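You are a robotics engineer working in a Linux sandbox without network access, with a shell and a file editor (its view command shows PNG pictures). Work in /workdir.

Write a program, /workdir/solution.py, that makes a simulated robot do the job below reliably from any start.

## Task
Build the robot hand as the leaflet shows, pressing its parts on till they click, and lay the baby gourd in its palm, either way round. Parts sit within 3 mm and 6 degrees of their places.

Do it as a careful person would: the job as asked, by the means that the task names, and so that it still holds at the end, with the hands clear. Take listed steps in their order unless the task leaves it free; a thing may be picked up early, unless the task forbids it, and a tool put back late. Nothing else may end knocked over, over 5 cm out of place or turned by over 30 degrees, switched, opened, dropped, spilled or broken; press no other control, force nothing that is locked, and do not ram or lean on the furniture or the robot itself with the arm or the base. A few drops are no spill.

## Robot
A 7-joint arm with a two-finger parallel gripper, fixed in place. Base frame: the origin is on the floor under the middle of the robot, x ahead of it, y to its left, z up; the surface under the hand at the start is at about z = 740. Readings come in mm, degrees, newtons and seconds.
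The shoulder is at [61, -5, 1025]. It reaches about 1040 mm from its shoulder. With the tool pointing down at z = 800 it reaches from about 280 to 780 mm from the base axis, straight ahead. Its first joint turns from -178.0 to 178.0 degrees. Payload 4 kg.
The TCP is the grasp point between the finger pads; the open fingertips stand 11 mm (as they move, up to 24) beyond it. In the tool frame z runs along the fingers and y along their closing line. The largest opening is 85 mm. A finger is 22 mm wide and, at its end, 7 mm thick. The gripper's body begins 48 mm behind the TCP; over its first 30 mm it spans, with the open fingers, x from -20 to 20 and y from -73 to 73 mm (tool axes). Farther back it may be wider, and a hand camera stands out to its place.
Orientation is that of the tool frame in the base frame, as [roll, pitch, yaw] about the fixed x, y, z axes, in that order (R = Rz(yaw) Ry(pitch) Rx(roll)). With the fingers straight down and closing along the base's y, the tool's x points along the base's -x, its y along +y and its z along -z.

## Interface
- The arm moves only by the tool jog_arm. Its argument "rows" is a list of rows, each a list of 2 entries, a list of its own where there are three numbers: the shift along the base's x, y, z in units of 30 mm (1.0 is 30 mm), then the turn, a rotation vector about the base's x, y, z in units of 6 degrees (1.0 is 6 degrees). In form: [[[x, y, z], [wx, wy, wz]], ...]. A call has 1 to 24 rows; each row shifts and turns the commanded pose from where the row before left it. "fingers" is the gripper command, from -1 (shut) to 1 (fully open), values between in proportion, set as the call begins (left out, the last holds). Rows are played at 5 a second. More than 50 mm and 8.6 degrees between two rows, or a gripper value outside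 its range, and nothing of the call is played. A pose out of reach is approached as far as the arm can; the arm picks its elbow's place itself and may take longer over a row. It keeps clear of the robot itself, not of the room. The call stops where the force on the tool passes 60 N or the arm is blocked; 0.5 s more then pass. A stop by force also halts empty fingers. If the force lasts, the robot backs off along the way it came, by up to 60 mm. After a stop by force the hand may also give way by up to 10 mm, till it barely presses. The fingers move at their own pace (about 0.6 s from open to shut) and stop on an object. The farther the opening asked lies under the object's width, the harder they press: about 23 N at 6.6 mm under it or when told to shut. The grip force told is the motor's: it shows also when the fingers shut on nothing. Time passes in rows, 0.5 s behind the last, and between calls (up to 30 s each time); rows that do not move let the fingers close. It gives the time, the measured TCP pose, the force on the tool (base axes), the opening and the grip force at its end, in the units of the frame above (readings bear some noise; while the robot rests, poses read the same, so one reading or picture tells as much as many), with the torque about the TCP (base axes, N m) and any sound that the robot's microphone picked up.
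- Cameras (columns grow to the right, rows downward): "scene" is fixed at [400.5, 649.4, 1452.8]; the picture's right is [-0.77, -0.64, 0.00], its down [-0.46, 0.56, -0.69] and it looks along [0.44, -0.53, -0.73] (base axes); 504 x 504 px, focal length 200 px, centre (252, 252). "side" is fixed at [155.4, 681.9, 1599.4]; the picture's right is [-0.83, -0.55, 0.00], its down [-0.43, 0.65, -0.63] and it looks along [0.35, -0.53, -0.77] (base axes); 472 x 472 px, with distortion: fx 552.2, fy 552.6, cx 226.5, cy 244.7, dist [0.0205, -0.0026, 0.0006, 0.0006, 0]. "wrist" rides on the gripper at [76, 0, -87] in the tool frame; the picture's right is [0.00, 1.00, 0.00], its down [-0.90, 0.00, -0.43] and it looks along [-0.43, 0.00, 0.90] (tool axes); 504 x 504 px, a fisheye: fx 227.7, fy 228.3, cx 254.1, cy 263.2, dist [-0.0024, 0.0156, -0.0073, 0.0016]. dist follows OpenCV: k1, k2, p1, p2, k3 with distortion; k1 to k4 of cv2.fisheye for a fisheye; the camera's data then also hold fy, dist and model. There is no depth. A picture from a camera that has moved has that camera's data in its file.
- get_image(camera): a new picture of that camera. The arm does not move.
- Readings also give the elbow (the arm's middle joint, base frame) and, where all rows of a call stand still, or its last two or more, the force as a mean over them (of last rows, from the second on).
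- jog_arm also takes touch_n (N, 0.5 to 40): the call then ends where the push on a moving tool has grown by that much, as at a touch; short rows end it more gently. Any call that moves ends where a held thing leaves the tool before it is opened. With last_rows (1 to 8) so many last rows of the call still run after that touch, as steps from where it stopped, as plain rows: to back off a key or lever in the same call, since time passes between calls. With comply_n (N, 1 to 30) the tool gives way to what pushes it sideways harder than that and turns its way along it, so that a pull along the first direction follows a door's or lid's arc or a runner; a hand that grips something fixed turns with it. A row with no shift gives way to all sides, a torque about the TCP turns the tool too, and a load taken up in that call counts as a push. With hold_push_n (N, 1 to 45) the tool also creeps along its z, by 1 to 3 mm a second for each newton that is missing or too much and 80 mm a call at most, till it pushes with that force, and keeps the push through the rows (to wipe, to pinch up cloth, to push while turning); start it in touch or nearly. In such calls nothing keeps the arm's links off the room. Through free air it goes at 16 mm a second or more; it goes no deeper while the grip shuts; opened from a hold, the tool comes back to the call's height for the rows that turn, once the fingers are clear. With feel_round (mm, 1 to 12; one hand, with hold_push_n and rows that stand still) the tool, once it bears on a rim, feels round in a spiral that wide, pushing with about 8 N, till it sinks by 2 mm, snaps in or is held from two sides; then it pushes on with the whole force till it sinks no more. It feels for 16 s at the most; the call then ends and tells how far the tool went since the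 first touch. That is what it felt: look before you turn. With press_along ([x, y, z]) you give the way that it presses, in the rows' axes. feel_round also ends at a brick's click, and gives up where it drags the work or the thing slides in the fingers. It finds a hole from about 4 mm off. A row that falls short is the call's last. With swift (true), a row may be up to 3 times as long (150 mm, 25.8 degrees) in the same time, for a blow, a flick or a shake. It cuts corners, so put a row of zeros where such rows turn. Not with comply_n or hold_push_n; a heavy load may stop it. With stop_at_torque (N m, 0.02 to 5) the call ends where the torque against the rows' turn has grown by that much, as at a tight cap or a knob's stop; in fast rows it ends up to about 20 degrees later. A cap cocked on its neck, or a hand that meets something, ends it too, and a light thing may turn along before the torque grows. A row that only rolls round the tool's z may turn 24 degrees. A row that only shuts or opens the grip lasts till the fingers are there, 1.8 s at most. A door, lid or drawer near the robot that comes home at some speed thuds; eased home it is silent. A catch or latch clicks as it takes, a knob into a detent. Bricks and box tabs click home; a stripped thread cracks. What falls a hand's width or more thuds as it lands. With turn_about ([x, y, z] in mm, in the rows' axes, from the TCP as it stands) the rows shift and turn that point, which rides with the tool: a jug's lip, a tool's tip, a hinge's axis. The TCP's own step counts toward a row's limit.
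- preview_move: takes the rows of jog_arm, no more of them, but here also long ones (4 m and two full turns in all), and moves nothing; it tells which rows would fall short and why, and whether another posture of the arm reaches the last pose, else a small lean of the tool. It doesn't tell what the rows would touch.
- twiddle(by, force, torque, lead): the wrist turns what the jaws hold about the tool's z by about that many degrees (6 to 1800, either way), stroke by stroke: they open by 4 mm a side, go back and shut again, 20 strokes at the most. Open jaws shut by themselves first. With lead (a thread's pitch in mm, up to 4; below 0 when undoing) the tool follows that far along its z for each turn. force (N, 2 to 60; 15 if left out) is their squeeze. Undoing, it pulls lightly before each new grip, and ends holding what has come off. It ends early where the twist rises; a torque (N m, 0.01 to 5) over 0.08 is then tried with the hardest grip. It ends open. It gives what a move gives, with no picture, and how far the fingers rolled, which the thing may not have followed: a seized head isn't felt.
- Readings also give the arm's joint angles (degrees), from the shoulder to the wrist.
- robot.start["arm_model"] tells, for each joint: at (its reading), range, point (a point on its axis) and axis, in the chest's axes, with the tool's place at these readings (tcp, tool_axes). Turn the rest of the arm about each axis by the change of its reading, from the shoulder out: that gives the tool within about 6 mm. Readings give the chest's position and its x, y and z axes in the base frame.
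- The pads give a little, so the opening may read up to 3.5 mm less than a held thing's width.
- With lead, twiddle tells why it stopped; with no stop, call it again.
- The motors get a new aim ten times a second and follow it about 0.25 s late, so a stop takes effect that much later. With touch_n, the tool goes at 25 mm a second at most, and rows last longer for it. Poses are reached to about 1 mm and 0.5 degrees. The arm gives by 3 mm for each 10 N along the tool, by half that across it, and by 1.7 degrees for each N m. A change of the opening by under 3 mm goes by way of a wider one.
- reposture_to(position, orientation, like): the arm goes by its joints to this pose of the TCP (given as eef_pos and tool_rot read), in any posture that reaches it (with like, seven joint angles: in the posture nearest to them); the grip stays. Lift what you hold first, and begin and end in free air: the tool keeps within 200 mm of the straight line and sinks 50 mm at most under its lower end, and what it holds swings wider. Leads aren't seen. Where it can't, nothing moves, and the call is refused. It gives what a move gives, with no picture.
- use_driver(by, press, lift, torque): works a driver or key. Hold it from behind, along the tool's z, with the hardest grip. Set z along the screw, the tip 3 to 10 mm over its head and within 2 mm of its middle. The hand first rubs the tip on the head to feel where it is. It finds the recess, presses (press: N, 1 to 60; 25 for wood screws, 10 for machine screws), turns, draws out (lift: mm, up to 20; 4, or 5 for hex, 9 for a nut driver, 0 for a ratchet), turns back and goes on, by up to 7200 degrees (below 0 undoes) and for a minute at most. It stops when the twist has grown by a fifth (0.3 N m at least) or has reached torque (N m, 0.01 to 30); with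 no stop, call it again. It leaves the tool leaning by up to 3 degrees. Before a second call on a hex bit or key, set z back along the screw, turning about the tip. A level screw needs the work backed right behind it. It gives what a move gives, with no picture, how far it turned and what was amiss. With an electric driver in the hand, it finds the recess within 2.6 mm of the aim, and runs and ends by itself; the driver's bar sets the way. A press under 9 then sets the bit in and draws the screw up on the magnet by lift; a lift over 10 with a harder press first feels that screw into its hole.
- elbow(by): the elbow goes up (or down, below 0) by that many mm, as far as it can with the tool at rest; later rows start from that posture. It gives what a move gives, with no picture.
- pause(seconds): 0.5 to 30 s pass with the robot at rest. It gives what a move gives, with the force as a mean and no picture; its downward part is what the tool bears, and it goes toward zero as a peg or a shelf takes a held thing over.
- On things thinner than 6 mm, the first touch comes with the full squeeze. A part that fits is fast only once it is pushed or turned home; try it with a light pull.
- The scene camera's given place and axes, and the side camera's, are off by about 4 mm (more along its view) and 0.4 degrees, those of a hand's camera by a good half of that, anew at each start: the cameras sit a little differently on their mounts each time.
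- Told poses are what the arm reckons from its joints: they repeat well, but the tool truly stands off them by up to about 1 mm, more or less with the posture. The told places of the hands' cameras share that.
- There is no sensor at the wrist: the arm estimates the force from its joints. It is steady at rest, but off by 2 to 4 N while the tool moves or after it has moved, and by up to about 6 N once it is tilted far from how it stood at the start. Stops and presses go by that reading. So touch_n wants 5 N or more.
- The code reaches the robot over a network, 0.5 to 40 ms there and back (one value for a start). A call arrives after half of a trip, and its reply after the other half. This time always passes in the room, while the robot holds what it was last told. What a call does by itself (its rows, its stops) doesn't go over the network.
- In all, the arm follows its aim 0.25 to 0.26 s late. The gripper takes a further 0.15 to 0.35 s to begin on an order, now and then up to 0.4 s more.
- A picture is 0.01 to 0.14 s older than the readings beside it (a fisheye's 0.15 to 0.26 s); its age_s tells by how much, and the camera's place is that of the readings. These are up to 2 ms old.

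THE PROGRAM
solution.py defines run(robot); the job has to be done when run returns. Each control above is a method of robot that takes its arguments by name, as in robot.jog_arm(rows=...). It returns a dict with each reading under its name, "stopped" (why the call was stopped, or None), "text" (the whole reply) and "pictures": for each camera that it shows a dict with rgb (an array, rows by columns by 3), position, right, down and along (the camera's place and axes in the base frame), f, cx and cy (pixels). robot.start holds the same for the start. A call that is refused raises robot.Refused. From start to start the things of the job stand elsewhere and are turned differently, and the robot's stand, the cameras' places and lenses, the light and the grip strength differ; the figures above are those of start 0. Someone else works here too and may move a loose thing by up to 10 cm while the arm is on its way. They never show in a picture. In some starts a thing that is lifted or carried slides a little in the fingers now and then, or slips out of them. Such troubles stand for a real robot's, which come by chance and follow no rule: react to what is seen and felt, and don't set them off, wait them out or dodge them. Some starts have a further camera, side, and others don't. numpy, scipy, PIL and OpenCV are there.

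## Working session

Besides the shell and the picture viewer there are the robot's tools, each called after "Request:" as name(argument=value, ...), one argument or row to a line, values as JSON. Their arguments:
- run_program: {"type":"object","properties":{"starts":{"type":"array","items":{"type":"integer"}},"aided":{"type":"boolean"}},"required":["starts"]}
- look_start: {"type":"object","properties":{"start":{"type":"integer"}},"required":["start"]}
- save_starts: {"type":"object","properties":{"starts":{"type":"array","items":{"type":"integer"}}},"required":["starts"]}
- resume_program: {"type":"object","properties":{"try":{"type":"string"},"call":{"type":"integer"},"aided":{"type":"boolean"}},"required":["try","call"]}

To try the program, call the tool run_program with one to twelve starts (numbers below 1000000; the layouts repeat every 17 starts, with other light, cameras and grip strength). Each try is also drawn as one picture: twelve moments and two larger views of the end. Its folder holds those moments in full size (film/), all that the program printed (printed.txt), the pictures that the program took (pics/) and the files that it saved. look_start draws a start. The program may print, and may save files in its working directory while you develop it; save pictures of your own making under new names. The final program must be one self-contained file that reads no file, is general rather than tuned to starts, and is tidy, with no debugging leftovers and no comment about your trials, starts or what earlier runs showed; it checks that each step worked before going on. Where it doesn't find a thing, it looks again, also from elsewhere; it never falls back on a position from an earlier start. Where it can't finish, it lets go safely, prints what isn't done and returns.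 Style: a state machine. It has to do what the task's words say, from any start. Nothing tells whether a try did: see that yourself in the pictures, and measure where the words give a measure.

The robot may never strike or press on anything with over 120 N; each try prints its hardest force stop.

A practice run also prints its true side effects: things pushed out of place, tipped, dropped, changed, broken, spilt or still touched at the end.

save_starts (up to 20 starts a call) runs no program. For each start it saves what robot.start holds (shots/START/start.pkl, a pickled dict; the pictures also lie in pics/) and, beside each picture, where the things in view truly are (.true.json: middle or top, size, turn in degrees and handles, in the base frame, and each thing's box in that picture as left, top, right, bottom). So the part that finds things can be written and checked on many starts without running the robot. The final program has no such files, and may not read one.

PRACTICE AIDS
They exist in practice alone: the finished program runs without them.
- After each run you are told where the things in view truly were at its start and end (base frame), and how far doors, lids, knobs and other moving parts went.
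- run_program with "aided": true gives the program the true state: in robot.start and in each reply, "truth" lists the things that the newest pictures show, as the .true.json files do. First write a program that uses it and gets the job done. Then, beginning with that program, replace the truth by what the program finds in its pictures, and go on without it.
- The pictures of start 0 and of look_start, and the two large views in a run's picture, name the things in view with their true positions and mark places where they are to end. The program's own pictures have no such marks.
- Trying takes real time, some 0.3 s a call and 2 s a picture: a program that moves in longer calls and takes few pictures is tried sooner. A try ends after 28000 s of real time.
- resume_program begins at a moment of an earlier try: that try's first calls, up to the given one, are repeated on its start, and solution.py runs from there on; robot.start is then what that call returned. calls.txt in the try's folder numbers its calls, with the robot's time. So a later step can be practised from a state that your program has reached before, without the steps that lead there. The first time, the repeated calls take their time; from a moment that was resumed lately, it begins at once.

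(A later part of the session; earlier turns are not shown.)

Request:
run_program(
  starts=[51000,51001,51002,51003,51004,51005,51006,51007,51008,51009,51010,51011],
)

```text
start 51000: the program ran to its end; ended at 1114 s after 637 calls; force stops 0; side effects: none; picture: runs/044_start51000/film.png
truly, at the start (base frame, mm): robot hand stand middle [514.0, 60.0, 772.0], turned -91.0 degrees; palm pad middle [423.0, -465.0, 751.0], turned 159.0 degrees; baby gourd middle [448.0, -166.0, 772.0], turned -90.0 degrees; driver board middle [554.0, -135.0, 757.0], turned -32.0 degrees; palm cover middle [354.0, -60.0, 749.0], turned 107.0 degrees; finger motor middle [491.0, 505.0, 756.0], turned -151.0 degrees; finger lower link middle [487.0, 187.0, 765.0], turned -142.0 degrees; finger upper link middle [362.0, 276.0, 755.0], turned -76.0 degrees; finger tip middle [643.0, 271.0, 756.0], turned 94.0 degrees; finger motor middle [350.0, 57.0, 756.0], turned 139.0 degrees; finger lower link middle [769.0, 341.0, 756.0], turned -15.0 degrees; finger upper link middle [342.0, 109.0, 755.0], turned -8.0 degrees; finger tip middle [548.0, 313.0, 765.0], turned -91.0 degrees; finger motor middle [711.0, -74.0, 756.0], turned -149.0 degrees; finger lower link middle [348.0, 389.0, 756.0], turned 68.0 degrees; finger upper link middle [361.0, 183.0, 755.0], turned -175.0 degrees
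truly, at the end (base frame, mm): robot hand stand middle [514.0, 60.0, 772.0], turned -91.0 degrees; palm pad middle [536.0, 60.0, 807.0], turned -91.0 degrees; baby gourd middle [536.0, 69.0, 834.0], turned 89.0 degrees; driver board middle [536.0, 59.0, 779.0], turned 89.0 degrees; palm cover middle [536.0, 59.0, 797.0], turned -91.0 degrees; finger motor middle [583.0, 14.0, 808.0], turned 89.0 degrees; finger lower link middle [587.0, 102.0, 833.0], turned -91.0 degrees; finger upper link middle [585.0, 14.0, 857.0], turned -91.0 degrees; finger tip middle [582.0, 102.0, 881.0], turned -91.0 degrees; finger motor middle [584.0, 58.0, 808.0], turned 89.0 degrees; finger lower link middle [586.0, 58.0, 833.0], turned -91.0 degrees; finger upper link middle [586.0, 58.0, 857.0], turned -91.0 degrees; finger tip middle [581.0, 58.0, 881.0], turned -92.0 degrees; finger motor middle [585.0, 102.0, 808.0], turned -91.0 degrees; finger lower link middle [585.0, 14.0, 833.0], turned -91.0 degrees; finger upper link middle [586.0, 102.0, 857.0], turned -91.0 degrees
Setback: stopped in row 10: the held thing left the tool; the commanded pose is now the measured one
Setback: the finger lower link slipped out
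The hand is built and holds the gourd.
left 0 real 1619 cpu 103

start 51001: the program ran to its end; ended at 1257 s after 712 calls; force stops 0; side effects: none; picture: runs/044_start51001/film.png
truly, at the start (base frame, mm): robot hand stand middle [594.0, -18.0, 772.0], turned -89.0 degrees; palm pad middle [835.0, -360.0, 751.0], turned -19.0 degrees; baby gourd middle [548.0, -216.0, 772.0], turned -90.0 degrees; driver board middle [730.0, -299.0, 757.0], turned -30.0 degrees; palm cover middle [531.0, -477.0, 749.0], turned 97.0 degrees; finger motor middle [759.0, 253.0, 756.0], turned -86.0 degrees; finger lower link middle [464.0, 47.0, 756.0], turned 120.0 degrees; finger upper link middle [831.0, 172.0, 755.0], turned 105.0 degrees; finger tip middle [734.0, 31.0, 756.0], turned 63.0 degrees; finger motor middle [552.0, 178.0, 765.0], turned 6.0 degrees; finger lower link middle [551.0, 224.0, 765.0], turned 105.0 degrees; finger upper link middle [572.0, 308.0, 764.0], turned 43.0 degrees; finger tip middle [536.0, 425.0, 760.0], turned 106.0 degrees; finger motor middle [785.0, 64.0, 756.0], turned 61.0 degrees; finger lower link middle [766.0, -222.0, 756.0], turned 45.0 degrees; finger upper link middle [713.0, 220.0, 753.0], turned 59.0 degrees
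truly, at the end (base frame, mm): robot hand stand middle [594.0, -18.0, 772.0], turned -89.0 degrees; palm pad middle [616.0, -18.0, 807.0], turned -89.0 degrees; baby gourd middle [616.0, -6.0, 835.0], turned 91.0 degrees; driver board middle [616.0, -18.0, 779.0], turned -89.0 degrees; palm cover middle [616.0, -18.0, 797.0], turned -89.0 degrees; finger motor middle [665.0, -61.0, 808.0], turned -90.0 degrees; finger lower link middle [665.0, 27.0, 833.0], turned -88.0 degrees; finger upper link middle [665.0, 27.0, 857.0], turned -89.0 degrees; finger tip middle [660.0, 27.0, 881.0], turned -90.0 degrees; finger motor middle [664.0, -17.0, 808.0], turned -90.0 degrees; finger lower link middle [667.0, -61.0, 833.0], turned -89.0 degrees; finger upper link middle [666.0, -17.0, 857.0], turned -89.0 degrees; finger tip middle [662.0, -61.0, 881.0], turned -89.0 degrees; finger motor middle [663.0, 27.0, 808.0], turned 91.0 degrees; finger lower link middle [666.0, -17.0, 833.0], turned -89.0 degrees; finger upper link middle [666.0, -61.0, 857.0], turned -89.0 degrees
Setback: the thumb upper link slipped out
Setback: stopped in row 13: the held thing left the tool; the commanded pose is now the measured one
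The hand is built and holds the gourd.
left 0 real 1706 cpu 113

start 51002: the program ran to its end; ended at 1223 s after 682 calls; force stops 0; side effects: none; picture: runs/044_start51002/film.png
truly, at the start (base frame, mm): robot hand stand middle [518.0, 50.0, 772.0], turned -90.0 degrees; palm pad middle [424.0, -326.0, 759.0], turned -148.0 degrees; baby gourd middle [383.0, -155.0, 763.0], turned -102.0 degrees; driver board middle [540.0, -139.0, 757.0], turned -115.0 degrees; palm cover middle [679.0, -208.0, 751.0], turned 131.0 degrees; finger motor middle [442.0, 511.0, 756.0], turned 172.0 degrees; finger lower link middle [572.0, 523.0, 756.0], turned 17.0 degrees; finger upper link middle [800.0, 250.0, 755.0], turned 7.0 degrees; finger tip middle [736.0, 325.0, 756.0], turned 17.0 degrees; finger motor middle [384.0, 26.0, 756.0], turned 97.0 degrees; finger lower link middle [541.0, 264.0, 765.0], turned -77.0 degrees; finger upper link middle [343.0, 370.0, 755.0], turned 46.0 degrees; finger tip middle [645.0, 115.0, 756.0], turned 73.0 degrees; finger motor middle [360.0, 222.0, 756.0], turned -163.0 degrees; finger lower link middle [442.0, 444.0, 765.0], turned 91.0 degrees; finger upper link middle [444.0, 328.0, 764.0], turned -62.0 degrees
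truly, at the end (base frame, mm): robot hand stand middle [518.0, 50.0, 772.0], turned -90.0 degrees; palm pad middle [540.0, 49.0, 807.0], turned 90.0 degrees; baby gourd middle [540.0, 61.0, 834.0], turned 89.0 degrees; driver board middle [540.0, 50.0, 779.0], turned -90.0 degrees; palm cover middle [540.0, 50.0, 797.0], turned -90.0 degrees; finger motor middle [588.0, 6.0, 808.0], turned 90.0 degrees; finger lower link middle [590.0, 6.0, 833.0], turned -90.0 degrees; finger upper link middle [590.0, 94.0, 857.0], turned -90.0 degrees; finger tip middle [585.0, 50.0, 881.0], turned -90.0 degrees; finger motor middle [588.0, 94.0, 808.0], turned 90.0 degrees; finger lower link middle [590.0, 94.0, 833.0], turned -89.0 degrees; finger upper link middle [590.0, 6.0, 857.0], turned -90.0 degrees; finger tip middle [585.0, 94.0, 881.0], turned -90.0 degrees; finger motor middle [588.0, 50.0, 808.0], turned 90.0 degrees; finger lower link middle [590.0, 50.0, 833.0], turned -90.0 degrees; finger upper link middle [590.0, 50.0, 857.0], turned -90.0 degrees
Setback: stopped in row 7: the held thing left the tool; the commanded pose is now the measured one
The hand is built and holds the gourd.
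left 0 real 1738 cpu 113

start 51003: the program ran to its end; ended at 149 s after 73 calls; force stops 0; side effects: none; picture: runs/044_start51003/film.png
truly, at the start (base frame, mm): robot hand stand middle [469.0, 7.0, 772.0], turned -89.0 degrees; palm pad middle [407.0, -327.0, 760.0], turned -93.0 degrees; baby gourd middle [314.0, -257.0, 763.0], turned 75.0 degrees; driver board middle [309.0, 29.0, 748.0], turned -41.0 degrees; palm cover middle [517.0, -344.0, 758.0], turned 149.0 degrees; finger motor middle [678.0, 334.0, 756.0], turned -9.0 degrees; finger lower link middle [592.0, 55.0, 756.0], turned -10.0 degrees; finger upper link middle [285.0, 323.0, 755.0], turned 178.0 degrees; finger tip middle [360.0, 228.0, 765.0], turned 22.0 degrees; finger motor middle [468.0, 428.0, 765.0], turned -93.0 degrees; finger lower link middle [595.0, 207.0, 752.0], turned -1.0 degrees; finger upper link middle [602.0, 422.0, 752.0], turned -158.0 degrees; finger tip middle [630.0, 162.0, 756.0], turned 99.0 degrees; finger motor middle [303.0, -75.0, 756.0], turned -110.0 degrees; finger lower link middle [627.0, -59.0, 756.0], turned 60.0 degrees; finger upper link middle [573.0, 153.0, 760.0], turned 38.0 degrees
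truly, at the end (base frame, mm): robot hand stand middle [469.0, 7.0, 772.0], turned -89.0 degrees; palm pad middle [407.0, -327.0, 760.0], turned -93.0 degrees; baby gourd middle [314.0, -257.0, 763.0], turned 75.0 degrees; driver board middle [309.0, 29.0, 748.0], turned -41.0 degrees; palm cover middle [517.0, -344.0, 758.0], turned 149.0 degrees; finger motor middle [678.0, 334.0, 756.0], turned -9.0 degrees; finger lower link middle [592.0, 55.0, 756.0], turned -10.0 degrees; finger upper link middle [285.0, 323.0, 755.0], turned 178.0 degrees; finger tip middle [360.0, 228.0, 765.0], turned 22.0 degrees; finger motor middle [468.0, 428.0, 765.0], turned -93.0 degrees; finger lower link middle [595.0, 207.0, 752.0], turned -1.0 degrees; finger upper link middle [602.0, 422.0, 752.0], turned -158.0 degrees; finger tip middle [630.0, 162.0, 756.0], turned 99.0 degrees; finger motor middle [303.0, -75.0, 756.0], turned -110.0 degrees; finger lower link middle [627.0, -59.0, 756.0], turned 60.0 degrees; finger upper link middle [573.0, 153.0, 760.0], turned 38.0 degrees
Setback: the arm fell short of its goal
Setback: the arm fell short of its goal
Setback: the arm fell short of its goal
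Setback: the arm fell short of its goal
Stopped: finding the stand and the leaflet took too many tries. Not done: driver board, palm cover, palm pad, thumb motor, finger motor, finger motor, finger motor, thumb lower link, finger lower link, finger lower link, finger lower link, thumb upper link, finger upper link, finger upper link, finger upper link, thumb tip, finger tip, finger tip, finger tip, baby gourd.
left 20 real 159 cpu 12

start 51004: the program ran to its end; ended at 1164 s after 681 calls; force stops 0; side effects: none; picture: runs/044_start51004/film.png
truly, at the start (base frame, mm): robot hand stand middle [524.0, -99.0, 772.0], turned -101.0 degrees; palm pad middle [701.0, -574.0, 751.0], turned -37.0 degrees; baby gourd middle [448.0, -316.0, 772.0], turned -90.0 degrees; driver board middle [582.0, -278.0, 757.0], turned 85.0 degrees; palm cover middle [349.0, -217.0, 749.0], turned 168.0 degrees; finger motor middle [687.0, 285.0, 756.0], turned -3.0 degrees; finger lower link middle [490.0, 254.0, 765.0], turned 77.0 degrees; finger upper link middle [388.0, 47.0, 752.0], turned 12.0 degrees; finger tip middle [744.0, 324.0, 756.0], turned -17.0 degrees; finger motor middle [358.0, 310.0, 756.0], turned 114.0 degrees; finger lower link middle [528.0, 410.0, 756.0], turned -5.0 degrees; finger upper link middle [728.0, 102.0, 755.0], turned -94.0 degrees; finger tip middle [675.0, -46.0, 756.0], turned 86.0 degrees; finger motor middle [368.0, -2.0, 756.0], turned 102.0 degrees; finger lower link middle [634.0, 195.0, 761.0], turned 87.0 degrees; finger upper link middle [341.0, 167.0, 755.0], turned -82.0 degrees
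truly, at the end (base frame, mm): robot hand stand middle [524.0, -99.0, 772.0], turned -101.0 degrees; palm pad middle [545.0, -103.0, 807.0], turned -101.0 degrees; baby gourd middle [544.0, -113.0, 835.0], turned -102.0 degrees; driver board middle [545.0, -103.0, 779.0], turned 79.0 degrees; palm cover middle [545.0, -103.0, 797.0], turned -101.0 degrees; finger motor middle [592.0, -113.0, 808.0], turned -101.0 degrees; finger lower link middle [603.0, -70.0, 833.0], turned -101.0 degrees; finger upper link middle [585.0, -156.0, 857.0], turned -101.0 degrees; finger tip middle [581.0, -155.0, 881.0], turned -102.0 degrees; finger motor middle [584.0, -156.0, 808.0], turned 78.0 degrees; finger lower link middle [594.0, -113.0, 833.0], turned -102.0 degrees; finger upper link middle [603.0, -70.0, 857.0], turned -102.0 degrees; finger tip middle [598.0, -69.0, 881.0], turned -102.0 degrees; finger motor middle [601.0, -70.0, 808.0], turned 78.0 degrees; finger lower link middle [586.0, -156.0, 833.0], turned -101.0 degrees; finger upper link middle [594.0, -113.0, 857.0], turned -101.0 degrees
The hand is built and holds the gourd.
left 0 real 1675 cpu 107

start 51005: the program ran to its end; ended at 1217 s after 692 calls; force stops 0; side effects: none; picture: runs/044_start51005/film.png
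truly, at the start (base frame, mm): robot hand stand middle [481.0, 256.0, 772.0], turned -46.0 degrees; palm pad middle [733.0, -127.0, 756.0], turned 111.0 degrees; baby gourd middle [681.0, 274.0, 767.0], turned -134.0 degrees; driver board middle [378.0, 360.0, 757.0], turned 169.0 degrees; palm cover middle [775.0, 245.0, 749.0], turned 77.0 degrees; finger motor middle [398.0, 612.0, 756.0], turned 47.0 degrees; finger lower link middle [283.0, 376.0, 765.0], turned 177.0 degrees; finger upper link middle [173.0, 520.0, 764.0], turned 122.0 degrees; finger tip middle [519.0, 527.0, 756.0], turned -146.0 degrees; finger motor middle [246.0, 235.0, 756.0], turned -96.0 degrees; finger lower link middle [190.0, 460.0, 765.0], turned 161.0 degrees; finger upper link middle [364.0, 138.0, 755.0], turned -82.0 degrees; finger tip middle [559.0, 481.0, 756.0], turned 6.0 degrees; finger motor middle [192.0, 309.0, 756.0], turned 132.0 degrees; finger lower link middle [242.0, 500.0, 765.0], turned 59.0 degrees; finger upper link middle [597.0, 409.0, 755.0], turned 49.0 degrees
truly, at the end (base frame, mm): robot hand stand middle [481.0, 256.0, 772.0], turned -46.0 degrees; palm pad middle [497.0, 272.0, 807.0], turned -46.0 degrees; baby gourd middle [505.0, 264.0, 835.0], turned -46.0 degrees; driver board middle [497.0, 271.0, 779.0], turned 133.0 degrees; palm cover middle [497.0, 271.0, 797.0], turned -46.0 degrees; finger motor middle [531.0, 304.0, 808.0], turned -47.0 degrees; finger lower link middle [503.0, 337.0, 833.0], turned -46.0 degrees; finger upper link middle [563.0, 273.0, 857.0], turned -46.0 degrees; finger tip middle [529.0, 302.0, 881.0], turned -47.0 degrees; finger motor middle [501.0, 336.0, 808.0], turned -46.0 degrees; finger lower link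 middle [563.0, 274.0, 833.0], turned -46.0 degrees; finger upper link middle [533.0, 305.0, 857.0], turned -47.0 degrees; finger tip middle [499.0, 334.0, 881.0], turned -47.0 degrees; finger motor middle [562.0, 272.0, 808.0], turned 133.0 degrees; finger lower link middle [533.0, 306.0, 833.0], turned -47.0 degrees; finger upper link middle [502.0, 337.0, 857.0], turned -47.0 degrees
Setback: stopped in row 8: the held thing left the tool; the commanded pose is now the measured one
Setback: stopped in row 3: the held thing left the tool; the commanded pose is now the measured one
Setback: stopped in row 17: the held thing left the tool; the commanded pose is now the measured one
Setback: stopped in row 7: the held thing left the tool; the commanded pose is now the measured one
The hand is built and holds the gourd.
left 0 real 1707 cpu 116

start 51006: the program ran to its end; ended at 1258 s after 701 calls; force stops 0; side effects: none; picture: runs/044_start51006/film.png
truly, at the start (base frame, mm): robot hand stand middle [468.0, 100.0, 772.0], turned -90.0 degrees; palm pad middle [514.0, -265.0, 760.0], turned -105.0 degrees; baby gourd middle [502.0, -120.0, 772.0], turned -104.0 degrees; driver board middle [632.0, -62.0, 757.0], turned 19.0 degrees; palm cover middle [565.0, -388.0, 751.0], turned 75.0 degrees; finger motor middle [669.0, 478.0, 756.0], turned -90.0 degrees; finger lower link middle [569.0, 239.0, 765.0], turned 82.0 degrees; finger upper link middle [604.0, 425.0, 752.0], turned 147.0 degrees; finger tip middle [551.0, 368.0, 765.0], turned -90.0 degrees; finger motor middle [336.0, 30.0, 756.0], turned 96.0 degrees; finger lower link middle [608.0, 179.0, 756.0], turned -169.0 degrees; finger upper link middle [293.0, 171.0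, 755.0], turned 141.0 degrees; finger tip middle [300.0, 552.0, 756.0], turned 51.0 degrees; finger motor middle [283.0, 272.0, 756.0], turned -165.0 degrees; finger lower link middle [599.0, 96.0, 756.0], turned 136.0 degrees; finger upper link middle [331.0, 226.0, 755.0], turned -177.0 degrees
truly, at the end (base frame, mm): robot hand stand middle [468.0, 100.0, 772.0], turned -90.0 degrees; palm pad middle [490.0, 100.0, 807.0], turned 91.0 degrees; baby gourd middle [490.0, 113.0, 834.0], turned 89.0 degrees; driver board middle [490.0, 100.0, 779.0], turned 90.0 degrees; palm cover middle [490.0, 100.0, 797.0], turned -90.0 degrees; finger motor middle [538.0, 56.0, 808.0], turned -90.0 degrees; finger lower link middle [540.0, 56.0, 833.0], turned -90.0 degrees; finger upper link middle [540.0, 56.0, 857.0], turned -90.0 degrees; finger tip middle [535.0, 144.0, 881.0], turned -90.0 degrees; finger motor middle [538.0, 144.0, 808.0], turned 90.0 degrees; finger lower link middle [540.0, 144.0, 833.0], turned -90.0 degrees; finger upper link middle [540.0, 100.0, 857.0], turned -89.0 degrees; finger tip middle [535.0, 56.0, 881.0], turned -90.0 degrees; finger motor middle [538.0, 100.0, 808.0], turned 90.0 degrees; finger lower link middle [540.0, 100.0, 833.0], turned -90.0 degrees; finger upper link middle [540.0, 144.0, 857.0], turned -90.0 degrees
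The hand is built and holds the gourd.
left 0 real 1769 cpu 99

start 51007: the program ran to its end; ended at 1169 s after 670 calls; force stops 0; side effects: none; picture: runs/044_start51007/film.png
truly, at the start (base frame, mm): robot hand stand middle [556.0, 4.0, 772.0], turned -92.0 degrees; palm pad middle [448.0, -460.0, 751.0], turned 150.0 degrees; baby gourd middle [420.0, -209.0, 763.0], turned 73.0 degrees; driver board middle [538.0, -146.0, 757.0], turned 153.0 degrees; palm cover middle [578.0, -466.0, 751.0], turned 127.0 degrees; finger motor middle [522.0, 463.0, 756.0], turned 37.0 degrees; finger lower link middle [791.0, 311.0, 756.0], turned -38.0 degrees; finger upper link middle [712.0, 177.0, 753.0], turned 68.0 degrees; finger tip middle [563.0, 524.0, 756.0], turned 173.0 degrees; finger motor middle [795.0, 145.0, 756.0], turned -39.0 degrees; finger lower link middle [710.0, 43.0, 756.0], turned 22.0 degrees; finger upper link middle [413.0, 269.0, 755.0], turned 79.0 degrees; finger tip middle [518.0, 242.0, 765.0], turned -69.0 degrees; finger motor middle [719.0, 236.0, 756.0], turned 127.0 degrees; finger lower link middle [418.0, 124.0, 756.0], turned -48.0 degrees; finger upper link middle [530.0, 161.0, 764.0], turned 13.0 degrees
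truly, at the end (base frame, mm): robot hand stand middle [556.0, 4.0, 772.0], turned -92.0 degrees; palm pad middle [578.0, 3.0, 807.0], turned -92.0 degrees; baby gourd middle [579.0, 14.0, 835.0], turned 88.0 degrees; driver board middle [578.0, 3.0, 779.0], turned -92.0 degrees; palm cover middle [578.0, 3.0, 797.0], turned -92.0 degrees; finger motor middle [625.0, -43.0, 808.0], turned -92.0 degrees; finger lower link middle [627.0, -43.0, 833.0], turned -92.0 degrees; finger upper link middle [626.0, -43.0, 857.0], turned -92.0 degrees; finger tip middle [622.0, -43.0, 881.0], turned -92.0 degrees; finger motor middle [628.0, 45.0, 808.0], turned -93.0 degrees; finger lower link middle [630.0, 45.0, 833.0], turned -92.0 degrees; finger upper link middle [628.0, 1.0, 857.0], turned -92.0 degrees; finger tip middle [625.0, 45.0, 881.0], turned -92.0 degrees; finger motor middle [626.0, 1.0, 808.0], turned 88.0 degrees; finger lower link middle [628.0, 1.0, 833.0], turned -92.0 degrees; finger upper link middle [630.0, 45.0, 857.0], turned -92.0 degrees
The hand is built and holds the gourd.
left 0 real 1605 cpu 92

start 51008: the program ran to its end; ended at 1058 s after 616 calls; force stops 0; side effects: none; picture: runs/044_start51008/film.png
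truly, at the start (base frame, mm): robot hand stand middle [513.0, -97.0, 772.0], turned -97.0 degrees; palm pad middle [364.0, -572.0, 756.0], turned 58.0 degrees; baby gourd middle [435.0, -353.0, 772.0], turned -92.0 degrees; driver board middle [694.0, -176.0, 748.0], turned -51.0 degrees; palm cover middle [752.0, -370.0, 749.0], turned -125.0 degrees; finger motor middle [393.0, 42.0, 752.0], turned 80.0 degrees; finger lower link middle [657.0, 205.0, 756.0], turned 175.0 degrees; finger upper link middle [561.0, 174.0, 764.0], turned 174.0 degrees; finger tip middle [443.0, 238.0, 765.0], turned -83.0 degrees; finger motor middle [650.0, 365.0, 756.0], turned -31.0 degrees; finger lower link middle [560.0, 242.0, 765.0], turned -180.0 degrees; finger upper link middle [437.0, 296.0, 764.0], turned 167.0 degrees; finger tip middle [675.0, 85.0, 756.0], turned -139.0 degrees; finger motor middle [350.0, 210.0, 756.0], turned -76.0 degrees; finger lower link middle [677.0, -16.0, 756.0], turned 80.0 degrees; finger upper link middle [346.0, 3.0, 755.0], turned -32.0 degrees
truly, at the end (base frame, mm): robot hand stand middle [513.0, -97.0, 772.0], turned -97.0 degrees; palm pad middle [536.0, -100.0, 807.0], turned -97.0 degrees; baby gourd middle [535.0, -110.0, 835.0], turned -97.0 degrees; driver board middle [535.0, -100.0, 779.0], turned -97.0 degrees; palm cover middle [535.0, -100.0, 797.0], turned 83.0 degrees; finger motor middle [577.0, -150.0, 808.0], turned -97.0 degrees; finger lower link middle [585.0, -106.0, 833.0], turned -97.0 degrees; finger upper link middle [590.0, -62.0, 857.0], turned -97.0 degrees; finger tip middle [574.0, -149.0, 881.0], turned -97.0 degrees; finger motor middle [583.0, -106.0, 808.0], turned -97.0 degrees; finger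 lower link middle [579.0, -150.0, 833.0], turned -97.0 degrees; finger upper link middle [579.0, -150.0, 857.0], turned -97.0 degrees; finger tip middle [585.0, -62.0, 881.0], turned -97.0 degrees; finger motor middle [588.0, -62.0, 808.0], turned -97.0 degrees; finger lower link middle [590.0, -63.0, 833.0], turned -97.0 degrees; finger upper link middle [584.0, -106.0, 857.0], turned -97.0 degrees
Setback: the arm fell short of its goal
The hand is built and holds the gourd.
left 0 real 1505 cpu 86

start 51009: the program ran to its end; ended at 449 s after 241 calls; force stops 0; side effects: none; picture: runs/044_start51009/film.png
truly, at the start (base frame, mm): robot hand stand middle [664.0, -47.0, 772.0], turned 1.0 degrees; palm pad middle [495.0, -454.0, 757.0], turned -1.0 degrees; baby gourd middle [548.0, -266.0, 772.0], turned -90.0 degrees; driver board middle [469.0, -103.0, 748.0], turned -116.0 degrees; palm cover middle [458.0, -248.0, 749.0], turned -44.0 degrees; finger motor middle [819.0, 240.0, 756.0], turned -82.0 degrees; finger lower link middle [615.0, 289.0, 765.0], turned -148.0 degrees; finger upper link middle [580.0, 184.0, 764.0], turned 116.0 degrees; finger tip middle [803.0, 96.0, 756.0], turned -163.0 degrees; finger motor middle [429.0, 246.0, 752.0], turned -22.0 degrees; finger lower link middle [461.0, -20.0, 756.0], turned -173.0 degrees; finger upper link middle [468.0, 177.0, 764.0], turned -121.0 degrees; finger tip middle [457.0, 32.0, 756.0], turned -49.0 degrees; finger motor middle [632.0, 128.0, 765.0], turned -178.0 degrees; finger lower link middle [512.0, 335.0, 765.0], turned 41.0 degrees; finger upper link middle [750.0, 201.0, 755.0], turned 98.0 degrees
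truly, at the end (base frame, mm): robot hand stand middle [664.0, -47.0, 772.0], turned 1.0 degrees; palm pad middle [663.0, -24.0, 807.0], turned 1.0 degrees; baby gourd middle [548.0, -266.0, 772.0], turned -90.0 degrees; driver board middle [664.0, -25.0, 779.0], turned -179.0 degrees; palm cover middle [664.0, -25.0, 797.0], turned 1.0 degrees; finger motor middle [819.0, 240.0, 756.0], turned -82.0 degrees; finger lower link middle [615.0, 289.0, 765.0], turned -148.0 degrees; finger upper link middle [580.0, 184.0, 764.0], turned 116.0 degrees; finger tip middle [803.0, 96.0, 756.0], turned -163.0 degrees; finger motor middle [429.0, 246.0, 752.0], turned -22.0 degrees; finger lower link middle [461.0, -20.0, 756.0], turned -173.0 degrees; finger upper link middle [468.0, 177.0, 764.0], turned -121.0 degrees; finger tip middle [457.0, 32.0, 756.0], turned -49.0 degrees; finger motor middle [632.0, 128.0, 765.0], turned -178.0 degrees; finger lower link middle [512.0, 335.0, 765.0], turned 41.0 degrees; finger upper link middle [750.0, 201.0, 755.0], turned 98.0 degrees
Stopped: looking for the driver board took too many tries. Not done: driver board, palm cover, palm pad, thumb motor, finger motor, finger motor, finger motor, thumb lower link, finger lower link, finger lower link, finger lower link, thumb upper link, finger upper link, finger upper link, finger upper link, thumb tip, finger tip, finger tip, finger tip, baby gourd.
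left 20 real 648 cpu 115

start 51010: the program ran to its end; ended at 1208 s after 681 calls; force stops 0; side effects: none; picture: runs/044_start51010/film.png
truly, at the start (base frame, mm): robot hand stand middle [563.0, -54.0, 772.0], turned -88.0 degrees; palm pad middle [602.0, -219.0, 760.0], turned 168.0 degrees; baby gourd middle [395.0, -191.0, 763.0], turned 102.0 degrees; driver board middle [693.0, -464.0, 753.0], turned 96.0 degrees; palm cover middle [415.0, -481.0, 749.0], turned -69.0 degrees; finger motor middle [752.0, 312.0, 756.0], turned -89.0 degrees; finger lower link middle [608.0, 417.0, 756.0], turned -64.0 degrees; finger upper link middle [709.0, 264.0, 751.0], turned -74.0 degrees; finger tip middle [430.0, 137.0, 756.0], turned -132.0 degrees; finger motor middle [511.0, 312.0, 765.0], turned -94.0 degrees; finger lower link middle [417.0, 220.0, 756.0], turned -74.0 degrees; finger upper link middle [416.0, 327.0, 755.0], turned 131.0 degrees; finger tip middle [734.0, 233.0, 756.0], turned 4.0 degrees; finger motor middle [517.0, 73.0, 765.0], turned 158.0 degrees; finger lower link middle [414.0, -49.0, 756.0], turned 77.0 degrees; finger upper link middle [667.0, 108.0, 764.0], turned -34.0 degrees
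truly, at the end (base frame, mm): robot hand stand middle [563.0, -54.0, 772.0], turned -88.0 degrees; palm pad middle [585.0, -53.0, 807.0], turned 92.0 degrees; baby gourd middle [586.0, -64.0, 835.0], turned -88.0 degrees; driver board middle [585.0, -53.0, 779.0], turned 92.0 degrees; palm cover middle [585.0, -53.0, 797.0], turned 92.0 degrees; finger motor middle [634.0, -96.0, 808.0], turned -88.0 degrees; finger lower link middle [636.0, -95.0, 833.0], turned -88.0 degrees; finger upper link middle [635.0, -96.0, 857.0], turned -88.0 degrees; finger tip middle [630.0, -52.0, 881.0], turned -88.0 degrees; finger motor middle [633.0, -52.0, 808.0], turned -88.0 degrees; finger lower link middle [635.0, -51.0, 833.0], turned -88.0 degrees; finger upper link middle [634.0, -51.0, 857.0], turned -89.0 degrees; finger tip middle [631.0, -96.0, 881.0], turned -88.0 degrees; finger motor middle [631.0, -8.0, 808.0], turned 92.0 degrees; finger lower link middle [633.0, -8.0, 833.0], turned -89.0 degrees; finger upper link middle [633.0, -8.0, 857.0], turned -88.0 degrees
The hand is built and holds the gourd.
left 0 real 1693 cpu 95

start 51011: the program ran to its end; ended at 1051 s after 590 calls; force stops 0; side effects: none; picture: runs/044_start51011/film.png
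truly, at the start (base frame, mm): robot hand stand middle [519.0, -66.0, 772.0], turned -89.0 degrees; palm pad middle [570.0, -473.0, 760.0], turned 2.0 degrees; baby gourd middle [683.0, -119.0, 763.0], turned -67.0 degrees; driver board middle [367.0, -418.0, 748.0], turned 170.0 degrees; palm cover middle [348.0, -254.0, 749.0], turned -100.0 degrees; finger motor middle [686.0, 116.0, 756.0], turned -170.0 degrees; finger lower link middle [496.0, 295.0, 765.0], turned -96.0 degrees; finger upper link middle [557.0, 31.0, 752.0], turned 105.0 degrees; finger tip middle [680.0, 228.0, 756.0], turned 175.0 degrees; finger motor middle [551.0, 406.0, 752.0], turned -102.0 degrees; finger lower link middle [363.0, 101.0, 756.0], turned 131.0 degrees; finger upper link middle [548.0, 460.0, 755.0], turned -56.0 degrees; finger tip middle [361.0, 202.0, 756.0], turned 114.0 degrees; finger motor middle [356.0, 322.0, 756.0], turned 175.0 degrees; finger lower link middle [422.0, 371.0, 765.0], turned 121.0 degrees; finger upper link middle [545.0, 152.0, 764.0], turned 38.0 degrees
truly, at the end (base frame, mm): robot hand stand middle [519.0, -66.0, 772.0], turned -89.0 degrees; palm pad middle [541.0, -66.0, 807.0], turned -90.0 degrees; baby gourd middle [543.0, -78.0, 835.0], turned -89.0 degrees; driver board middle [541.0, -66.0, 779.0], turned -89.0 degrees; palm cover middle [541.0, -66.0, 797.0], turned 90.0 degrees; finger motor middle [588.0, -21.0, 808.0], turned 91.0 degrees; finger lower link middle [591.0, -65.0, 833.0], turned -89.0 degrees; finger upper link middle [591.0, -109.0, 857.0], turned -89.0 degrees; finger tip middle [585.0, -21.0, 881.0], turned -89.0 degrees; finger motor middle [589.0, -109.0, 808.0], turned -89.0 degrees; finger lower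 link middle [590.0, -21.0, 833.0], turned -89.0 degrees; finger upper link middle [590.0, -65.0, 857.0], turned -89.0 degrees; finger tip middle [586.0, -109.0, 881.0], turned -89.0 degrees; finger motor middle [589.0, -65.0, 808.0], turned 91.0 degrees; finger lower link middle [591.0, -109.0, 833.0], turned -89.0 degrees; finger upper link middle [590.0, -21.0, 857.0], turned -89.0 degrees
The hand is built and holds the gourd.
left 0 real 1488 cpu 95
```

```bash
cd /workdir; head -32 runs/044_start51003/log.txt | cut -c1-260; echo; grep -n -B4 -A4 '^recover' runs/044_start51008/log.txt | cut -c1-260; echo; grep -v '^      #' runs/044_start51009/log.txt | cut -c1-170 | tail -42
```

```text
overview [20 left] t=0.0 real=0 cpu=1
      #1 2  1.0 [436.9, 142.6, 1130.2] [179.9, 0.1, 179.9] F [0.6, 1.1, -0.6] w 85.1 J [-21, 22, -63, 76, 20, 94, 140]
      #2 0  8.8 [462.6, 151.4, 1129.9] [180.0, 0.2, 20.5] F [-0.6, 1.8, 0.0] w 85.1 J [20, 16, -1, 72, 0, 92, 0]
      #3 11  11.5 [294.1, 407.1, 1129.7] [-180.0, -15.4, 60.0] F [-0.5, 0.9, 0.4] w 85.1 J [45, 11, -19, 82, 5, 73, -4]
      #4 pic 0
      #5 11  14.4 [501.4, 161.2, 1130.0] [-179.9, -15.0, 20.2] F [0.0, 2.2, -0.5] w 85.1 J [18, 10, -2, 81, 0, 73, 0]
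      #6 pic 1
      #7 11  17.2 [501.9, -160.8, 1129.9] [-179.9, -14.7, -19.8] F [-1.2, 2.4, 0.6] w 85.1 J [-8, 10, 16, 82, -4, 74, 4]
      #8 pic 2
      #9 11  20.1 [294.9, -406.9, 1129.6] [179.9, -14.8, -60.4] F [0.1, 3.0, 1.1] w 85.1 J [-33, 11, 34, 82, -8, 74, 7]
      #10 pic 3
calibrate [20 left] t=20.1 real=21 cpu=3
      #11 24  27.1 [298.6, 52.3, 988.3] [175.9, 1.3, 118.1] F [0.5, 1.5, 0.4] w 85.1 J [7, -8, -4, 125, -1, 58, 107]
      #12 12  30.0 [171.1, 100.8, 929.3] [-180.0, -0.3, -167.5] F [1.3, -0.4, -0.1] w 85.1 J [28, -13, -10, 141, -3, 52, 156]
      #13 pic 4
      #14 15  31.5 [164.4, 84.5, 913.8] [180.0, -0.5, 172.3] F [-1.2, 0.4, 0.5] w 85.1 J [13, -14, -19, 145, -6, 49, 146] out of reach, approached as far as the arm can: row 4 (row 4: joint 4 at its end (1 is at 
recover [20 left] t=31.5 real=28 cpu=3
      #15 7  33.5 [163.6, 84.5, 954.4] [-180.0, -0.5, 172.4] F [-0.2, 1.8, 0.3] w 85.1 J [13, -20, -16, 139, -6, 61, 147]
overview [20 left] t=33.5 real=29 cpu=3
      #16 4  34.8 [163.7, 84.1, 1128.9] [179.9, -0.4, 172.4] F [0.1, 0.9, -2.4] w 85.1 J [18, -26, -9, 109, -4, 97, 146]
      #17 0  42.9 [393.3, 272.4, 1129.7] [179.8, 0.1, 39.3] F [-1.5, 0.5, -0.3] w 85.1 J [39, 16, 0, 72, 0, 92, 0]
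      #18 8  45.0 [309.6, 432.5, 1130.0] [-179.8, -15.0, 59.9] F [-1.6, 1.7, -0.8] w 85.1 J [52, 15, -10, 76, 3, 74, -2]
      #19 pic 5
      #20 9  47.5 [492.8, 249.6, 1129.7] [-179.8, -14.9, 29.8] F [-0.3, 2.5, 0.0] w 85.1 J [31, 14, 2, 76, -1, 74, 1]
      #21 pic 6
      #22 9  49.9 [560.3, -0.4, 1130.7] [179.7, -15.2, 0.3] F [-0.2, 2.2, 0.0] w 85.1 J [10, 14, 14, 76, -4, 74, 4]
      #23 pic 7
      #24 9  52.4 [493.4, -249.2, 1129.6] [-179.9, -14.8, -29.9] F [0.2, 2.0, -1.3] w 85.1 J [-10, 15, 28, 77, -9, 75, 8]
      #25 pic 8
      #26 9  54.8 [309.5, -433.5, 1130.0] [-180.0, -15.2, -60.1] F [-0.4, 0.4, -0.9] w 85.1 J [-32, 16, 39, 77, -13, 75, 11]
      #27 pic 9
calibrate [20 left] t=54.8 real=53 cpu=6

342-pick [14 left] t=440.3 real=553 cpu=50
343-      #254 1  442.7 [299.5, 107.7, 837.3] [-179.9, 0.1, -82.7] F [-0.6, -0.1, 0.2] w 85.2 J [48, 18, 30, 138, -19, 28, -86]
344-      #255 5 {'fingers': 0.27} 444.8 [299.4, 107.5, 837.4] [-179.9, 0.0, -82.7] F [-0.4, -0.5, -0.3] w 54.4 J [48, 18, 30, 137, -19, 28, -86]
345-      #256 14  448.8 [339.0, 88.0, 846.1] [-164.7, -22.5, -65.8] F [0.6, -1.0, -1.1] w 54.4 J [48, 19, 3, 145, 72, 26, -175] out of reach, approached as far as the arm can: row 6 (row 6: joint 4, 7 at its end (1 is 
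346:recover [14 left] t=448.8 real=556 cpu=50
347-      #257 7  450.8 [330.7, 82.6, 885.2] [-164.6, -22.7, -65.8] F [1.0, -1.5, -1.5] w 54.4 J [45, 10, -1, 143, 55, 33, -157]
348-choose [14 left] t=450.8 real=557 cpu=50
349-inspect [14 left] t=450.8 real=557 cpu=50
350-      #258 5 {'fingers': 1.0} 452.8 [330.7, 82.6, 885.2] [-164.6, -22.7, -65.8] F [0.8, -1.4, -1.7] w 85.2 J [45, 10, -1, 143, 55, 33, -157]

   -> FINAL axis [0 1 0] holdcost 0.0 tilt 0 skew 0 open 26 cost 0.0 target [663.5 -24.7 788. ] tilt 0
pick [19 left] t=144.8 real=270 cpu=35
present [19 left] t=156.7 real=279 cpu=35
   -> slip [0.2 0. ]
press [19 left] t=160.1 real=283 cpu=35
push_home [19 left] t=167.6 real=290 cpu=35
choose [18 left] t=167.6 real=290 cpu=35
inspect [18 left] t=167.6 real=290 cpu=35
   -> palm pad [ 494.4 -454.3  757.8] yaw -0.9 tilt 9.0 [] loose 18
make_plan [18 left] t=177.6 real=300 cpu=37
   -> FETCH axis [0 1 0] holdcost 0.0 tilt 1 skew 0 open 58 cost 0.0 target [ 500. -100.  740.] tilt 10
pick [18 left] t=177.6 real=300 cpu=37
set_down [18 left] t=189.3 real=310 cpu=37
inspect [18 left] t=199.6 real=323 cpu=38
   -> palm pad [499.9 -99.5 751.1] yaw -0.1 tilt 0.0 [] loose 18
make_plan [18 left] t=209.3 real=335 cpu=39
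   -> FINAL axis [0 1 0] holdcost 0.0 tilt 0 skew 0 open 58 cost 0.0 target [663.5 -24.7 796. ] tilt 0
pick [18 left] t=209.3 real=335 cpu=39
present [18 left] t=220.8 real=344 cpu=39
   -> slip [0.1 0.1]
press [18 left] t=223.4 real=348 cpu=39
push_home [18 left] t=248.2 real=378 cpu=39
verify [18 left] t=248.2 real=378 cpu=39
review [18 left] t=256.6 real=388 cpu=40
choose [20 left] t=265.2 real=399 cpu=40
search_stand [20 left] t=265.2 real=399 cpu=40
   -> None
choose [20 left] t=278.6 real=425 cpu=52
survey [20 left] t=278.6 real=425 cpu=52
   -> 17 [('bg', 549, -262, 3), ('tl', 697, -185, 0), ('tm', 773, -384, 0), ('tu', 695, -300, 0), ('tt', 711, -247, 0), ('fm', 429, 245, 89), ('fm', 819, 239, 0), ('fu', 
choose [20 left] t=321.8 real=492 cpu=71
search_stand [20 left] t=321.8 real=492 cpu=71
   -> None
choose [20 left] t=358.0 real=532 cpu=83
survey [20 left] t=358.0 real=532 cpu=83
   -> 17 [('bg', 548, -262, 3), ('tl', 697, -185, 0), ('tu', 695, -301, 0), ('tm', 773, -385, 0), ('tt', 711, -247, 0), ('fm', 429, 246, 89), ('fu', 750, 201, 0), ('fm', 
choose [20 left] t=403.9 real=604 cpu=104
search_stand [20 left] t=403.9 real=604 cpu=104
   -> None
choose [20 left] t=437.6 real=642 cpu=115
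survey [20 left] t=437.6 real=642 cpu=115
give_up [20 left] t=437.6 real=642 cpu=115
```

```bash
cd /workdir && cat src/70_reach.py src/72_arm.py
```

```text
# ---------------------------------------------------------------------------
# What the arm can reach, and ways between tool poses
# ---------------------------------------------------------------------------

SHOULDER = np.array([60.0, 0.0, 1025.0])
UPPER_ARM, FOREARM, WRIST_TO_TCP = 421.0, 314.4, 309.5
SHORTEST_SPAN, LONGEST_SPAN = 248.0, 724.0
FINGERS_DOWN = frame([0, -1, 0], -UP)


def wrist_of(pose):
    return apply(pose, [0, 0, -WRIST_TO_TCP]) - SHOULDER


def wrist_angles(pose):
    """With the elbow up: the wrist's bend downward, its whole bend, and the last joint's angle."""
    wrist = wrist_of(pose)
    span, outward = np.linalg.norm(wrist), unit(wrist * (1, 1, 0))
    corner = np.arccos(np.clip((span ** 2 + FOREARM ** 2 - UPPER_ARM ** 2) / (2 * span * FOREARM), -1, 1))
    pitch = np.arcsin(wrist[2] / span) - corner
    forearm = np.cos(pitch) * outward + np.sin(pitch) * UP
    left = np.array([-outward[1], outward[0], 0])
    hinge = np.cross(forearm, pose[:3, 2])
    downward = np.degrees(np.arctan2(hinge @ left, forearm @ pose[:3, 2]))
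    hinge = hinge * np.sign(downward) + 0.1 * left
    spin = np.degrees(np.arctan2(hinge @ pose[:3, 0], -hinge @ pose[:3, 1]))
    return downward, angle_between(forearm, pose[:3, 2]), spin


def strain(pose):
    """How awkward a tool pose is for the arm: 0 at ease, infinite out of reach."""
    span = np.linalg.norm(wrist_of(pose))
    if not SHORTEST_SPAN < span < LONGEST_SPAN:
        return np.inf
    downward, bend, spin = wrist_angles(pose)
    if downward < -12 or bend > 112 or abs(spin) > 172:
        return np.inf
    return (max(0, span - 690) / 30 + max(0, 25 - bend) / 15 + max(0, bend - 100) / 12
            + max(0, 8 - downward) / 3 + max(0, abs(spin) - 110) / 50)


def drawn_in(pose):
    """The pose, moved toward the shoulder as far as it takes to be within the arm's length."""
    wrist = wrist_of(pose)
    excess = np.hypot(*wrist[:2]) - np.sqrt(max(0, (LONGEST_SPAN - 1) ** 2 - wrist[2] ** 2))
    return shift(-max(0, excess) * unit(wrist[:2]), 0) @ pose


def from_polar(azimuth, radius, height, twist=0.0, lean_x=0.0, lean_y=0.0):
    return (shift(SHOULDER[:2], 0) @ yawed(azimuth) @ shift(radius, 0, height)
            @ turn(lean_x, lean_y, 0) @ yawed(twist) @ FINGERS_DOWN)


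def to_polar(pose, spin):
    """Numbers that can be blended without winding the last joint, now at spin, past its stop."""
    offset = pose[:3, 3] - SHOULDER
    local = yawed(-bearing(offset)) @ pose @ inverse(FINGERS_DOWN)
    quaternion = Rotation.from_matrix(local[:3, :3]).as_quat()
    twist = spin + wrap(2 * np.degrees(np.arctan2(quaternion[2], quaternion[3])) - spin)
    lean = turn_between(yawed(twist), local)
    return np.array([bearing(offset), np.hypot(*offset[:2]), pose[2, 3], twist, *lean[:2]])


def unstrained(station):
    """The pose for polar numbers, drawn in and leaning less as far as the arm needs it."""
    for share in np.linspace(1, 0, 11):
        pose = drawn_in(from_polar(*station[:4], *(share * station[4:])))
        if wrist_angles(pose)[1] < 113:
            break
    return pose


def route(start, spin, goal, is_clear):
    """Poses from start to goal that swing round the shoulder, raised till all are clear."""
    a, b = to_polar(start, spin), to_polar(goal, wrist_angles(goal)[2])
    change = b - a
    arc = np.radians(abs(change[0])) * max(a[1], b[1])
    turning = np.hypot(change[0] + change[3], np.hypot(*change[4:]))
    count = 2 + int(max(np.linalg.norm([arc, *change[1:3]]) / 38, turning / 7.5))
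    stations = np.linspace(a, b, count)
    progress = np.linspace(0, 1, count)
    inner = np.max([a[1] - 0.6 * arc * progress, b[1] - 0.6 * arc * (1 - progress), np.full(count, 560)], 0)
    stations[:, 1] = np.minimum(stations[:, 1], inner)
    poses, unchecked = np.zeros((count, 4, 4)), np.ones(count, bool)
    for _ in range(40):
        blocked = np.zeros(count, bool)
        for i in np.flatnonzero(unchecked):
            poses[i] = unstrained(stations[i])
            blocked[i] = not is_clear(poses[i])
        if not blocked.any():
            break
        heights = stations[:, 2] + 10 * ndimage.binary_dilation(blocked)
        heights = np.minimum(np.maximum.accumulate(heights), np.maximum.accumulate(heights[::-1])[::-1])
        unchecked, stations[:, 2] = heights > stations[:, 2], heights
    return [*poses, goal]


# ---------------------------------------------------------------------------
# Driving the arm
# ---------------------------------------------------------------------------

ROW_SHIFT, ROW_TURN, ROWS_PER_CALL = 30.0, 6.0, 24
STILL = [[0.0, 0.0, 0.0], [0.0, 0.0, 0.0]]
HIGH_Z = 1130.0
STIFFNESS = np.array([6.0, 6.0, 2.5])


class Setback(Exception):
    """A step did not go as planned."""


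class Arm:
    def __init__(self, robot):
        self.robot, self.reading = robot, robot.start
        self.mount = CAMERA_MOUNT
        self.snaps = self.pops = 0      # how often a catch was heard to take, and to give

    @property
    def pose(self):
        pose = shift(self.reading["eef_pos"])
        pose[:3, :3] = Rotation.from_euler("xyz", self.reading["tool_rot"], degrees=True).as_matrix()
        return pose

    @property
    def opening(self):
        return float(np.clip(self.reading["grip_width"], 0, FULL_OPENING))

    @property
    def force(self):
        return np.array(self.reading["ft_force"], float)

    @property
    def spin(self):
        return self.reading["joint angles"][6]

    @property
    def is_twisted(self):
        """Whether the arm has strayed from the posture that the plans count on."""
        joints = self.reading["joint angles"]
        return abs(joints[2]) > 100 or abs(joints[4]) > 120

    def jog(self, rows, opening=None, **options):
        """Plays the rows; tells whether they ran to their end."""
        if opening is not None:
            options["fingers"] = float(np.clip(2 * opening / FULL_OPENING - 1, -1, 1))
        for first in range(0, len(rows), ROWS_PER_CALL):
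            self.reading = self.robot.jog_arm(rows=rows[first:first + ROWS_PER_CALL], **options)
            heard = " ".join(re.findall(r"heard:.*", self.reading["text"]))
            self.snaps, self.pops = self.snaps + heard.count("snap"), self.pops + heard.count("pop")
            if self.reading["stopped"] or "out of reach" in self.reading["text"]:
                return False
        return True

    def follow(self, poses, speed=230.0, rest=0, **options):
        """Goes through the poses on straight lines (mm a second), then rests for so many rows."""
        rows = []
        for a, b in zip([self.pose, *poses], poses):
            step, rotation = b[:3, 3] - a[:3, 3], turn_between(a, b)
            count = int(np.ceil(max(np.linalg.norm(step) * 5 / speed, np.linalg.norm(rotation) / 8.5) - 1e-4))
            rows += [[(step / count / ROW_SHIFT).tolist(), (rotation / count / ROW_TURN).tolist()]
                     for _ in range(count)]
        return self.jog(rows + [STILL] * rest, **options)

    def settle(self, pose):
        """Creeps up to a nearby pose till the readings agree with it."""
        for _ in range(3):
            error = (pose - self.pose)[:3, 3] * (1, 1, 0.5)
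            if np.linalg.norm(error) < 0.7 and gap(self.pose, pose)[1] < 0.8:
                break
            self.follow([pose], rest=2)

    def set_fingers(self, opening):
        self.jog([STILL] * 5, opening)

    def push_down(self):
        """Presses down, feeling round a little, till there is a click or the tool sinks no more."""
        self.jog([STILL] * 3, hold_push_n=14, feel_round=1.5, press_along=[0, 0, -1])

    def wiggle(self, radius):
        """Goes once round a small level circle."""
        pose = self.pose
        self.follow([*(shift(radius * point, 0) @ pose for point in ring(8)), pose], rest=2)

    def edge_on(self, step, limit):
        """Goes on by small steps till there is a click or more than the force for one; tells how many it took."""
        snaps, taken = self.snaps, 0
        while taken < limit and self.snaps == snaps and np.linalg.norm(self.force) < 11:
            self.follow([shift(step) @ self.pose], rest=2)
            taken += 1
        return taken

    def ease_off(self):
        """Gives way to the force on the tool, so that the arm doesn't spring when the fingers open."""
        if np.linalg.norm(self.force) > 5:
            self.follow([shift(self.force / STIFFNESS) @ self.pose], rest=1)

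    def rise_to_ready(self):
        """Goes high above the table and takes the elbow-up posture that the plans count on."""
        pose = self.pose
        self.follow([drawn_in(shift(0, 0, HIGH_Z - pose[2, 3]) @ pose)])
        azimuth = bearing(pose[:3, 3] - SHOULDER)
        ready = from_polar(azimuth, 430, HIGH_Z)
        self.reading = self.robot.reposture_to(
            position=ready[:3, 3].tolist(),
            orientation=Rotation.from_matrix(ready[:3, :3]).as_euler("xyz", degrees=True).tolist(),
            like=[float(azimuth), 18, 0, 72, 0, 90, 0])

    def look(self):
        """A wrist picture; the arm has to be at rest."""
        picture = self.robot.get_image(camera="wrist")["pictures"]["wrist"]
        return View(picture, self.pose, self.opening, self.mount)
```

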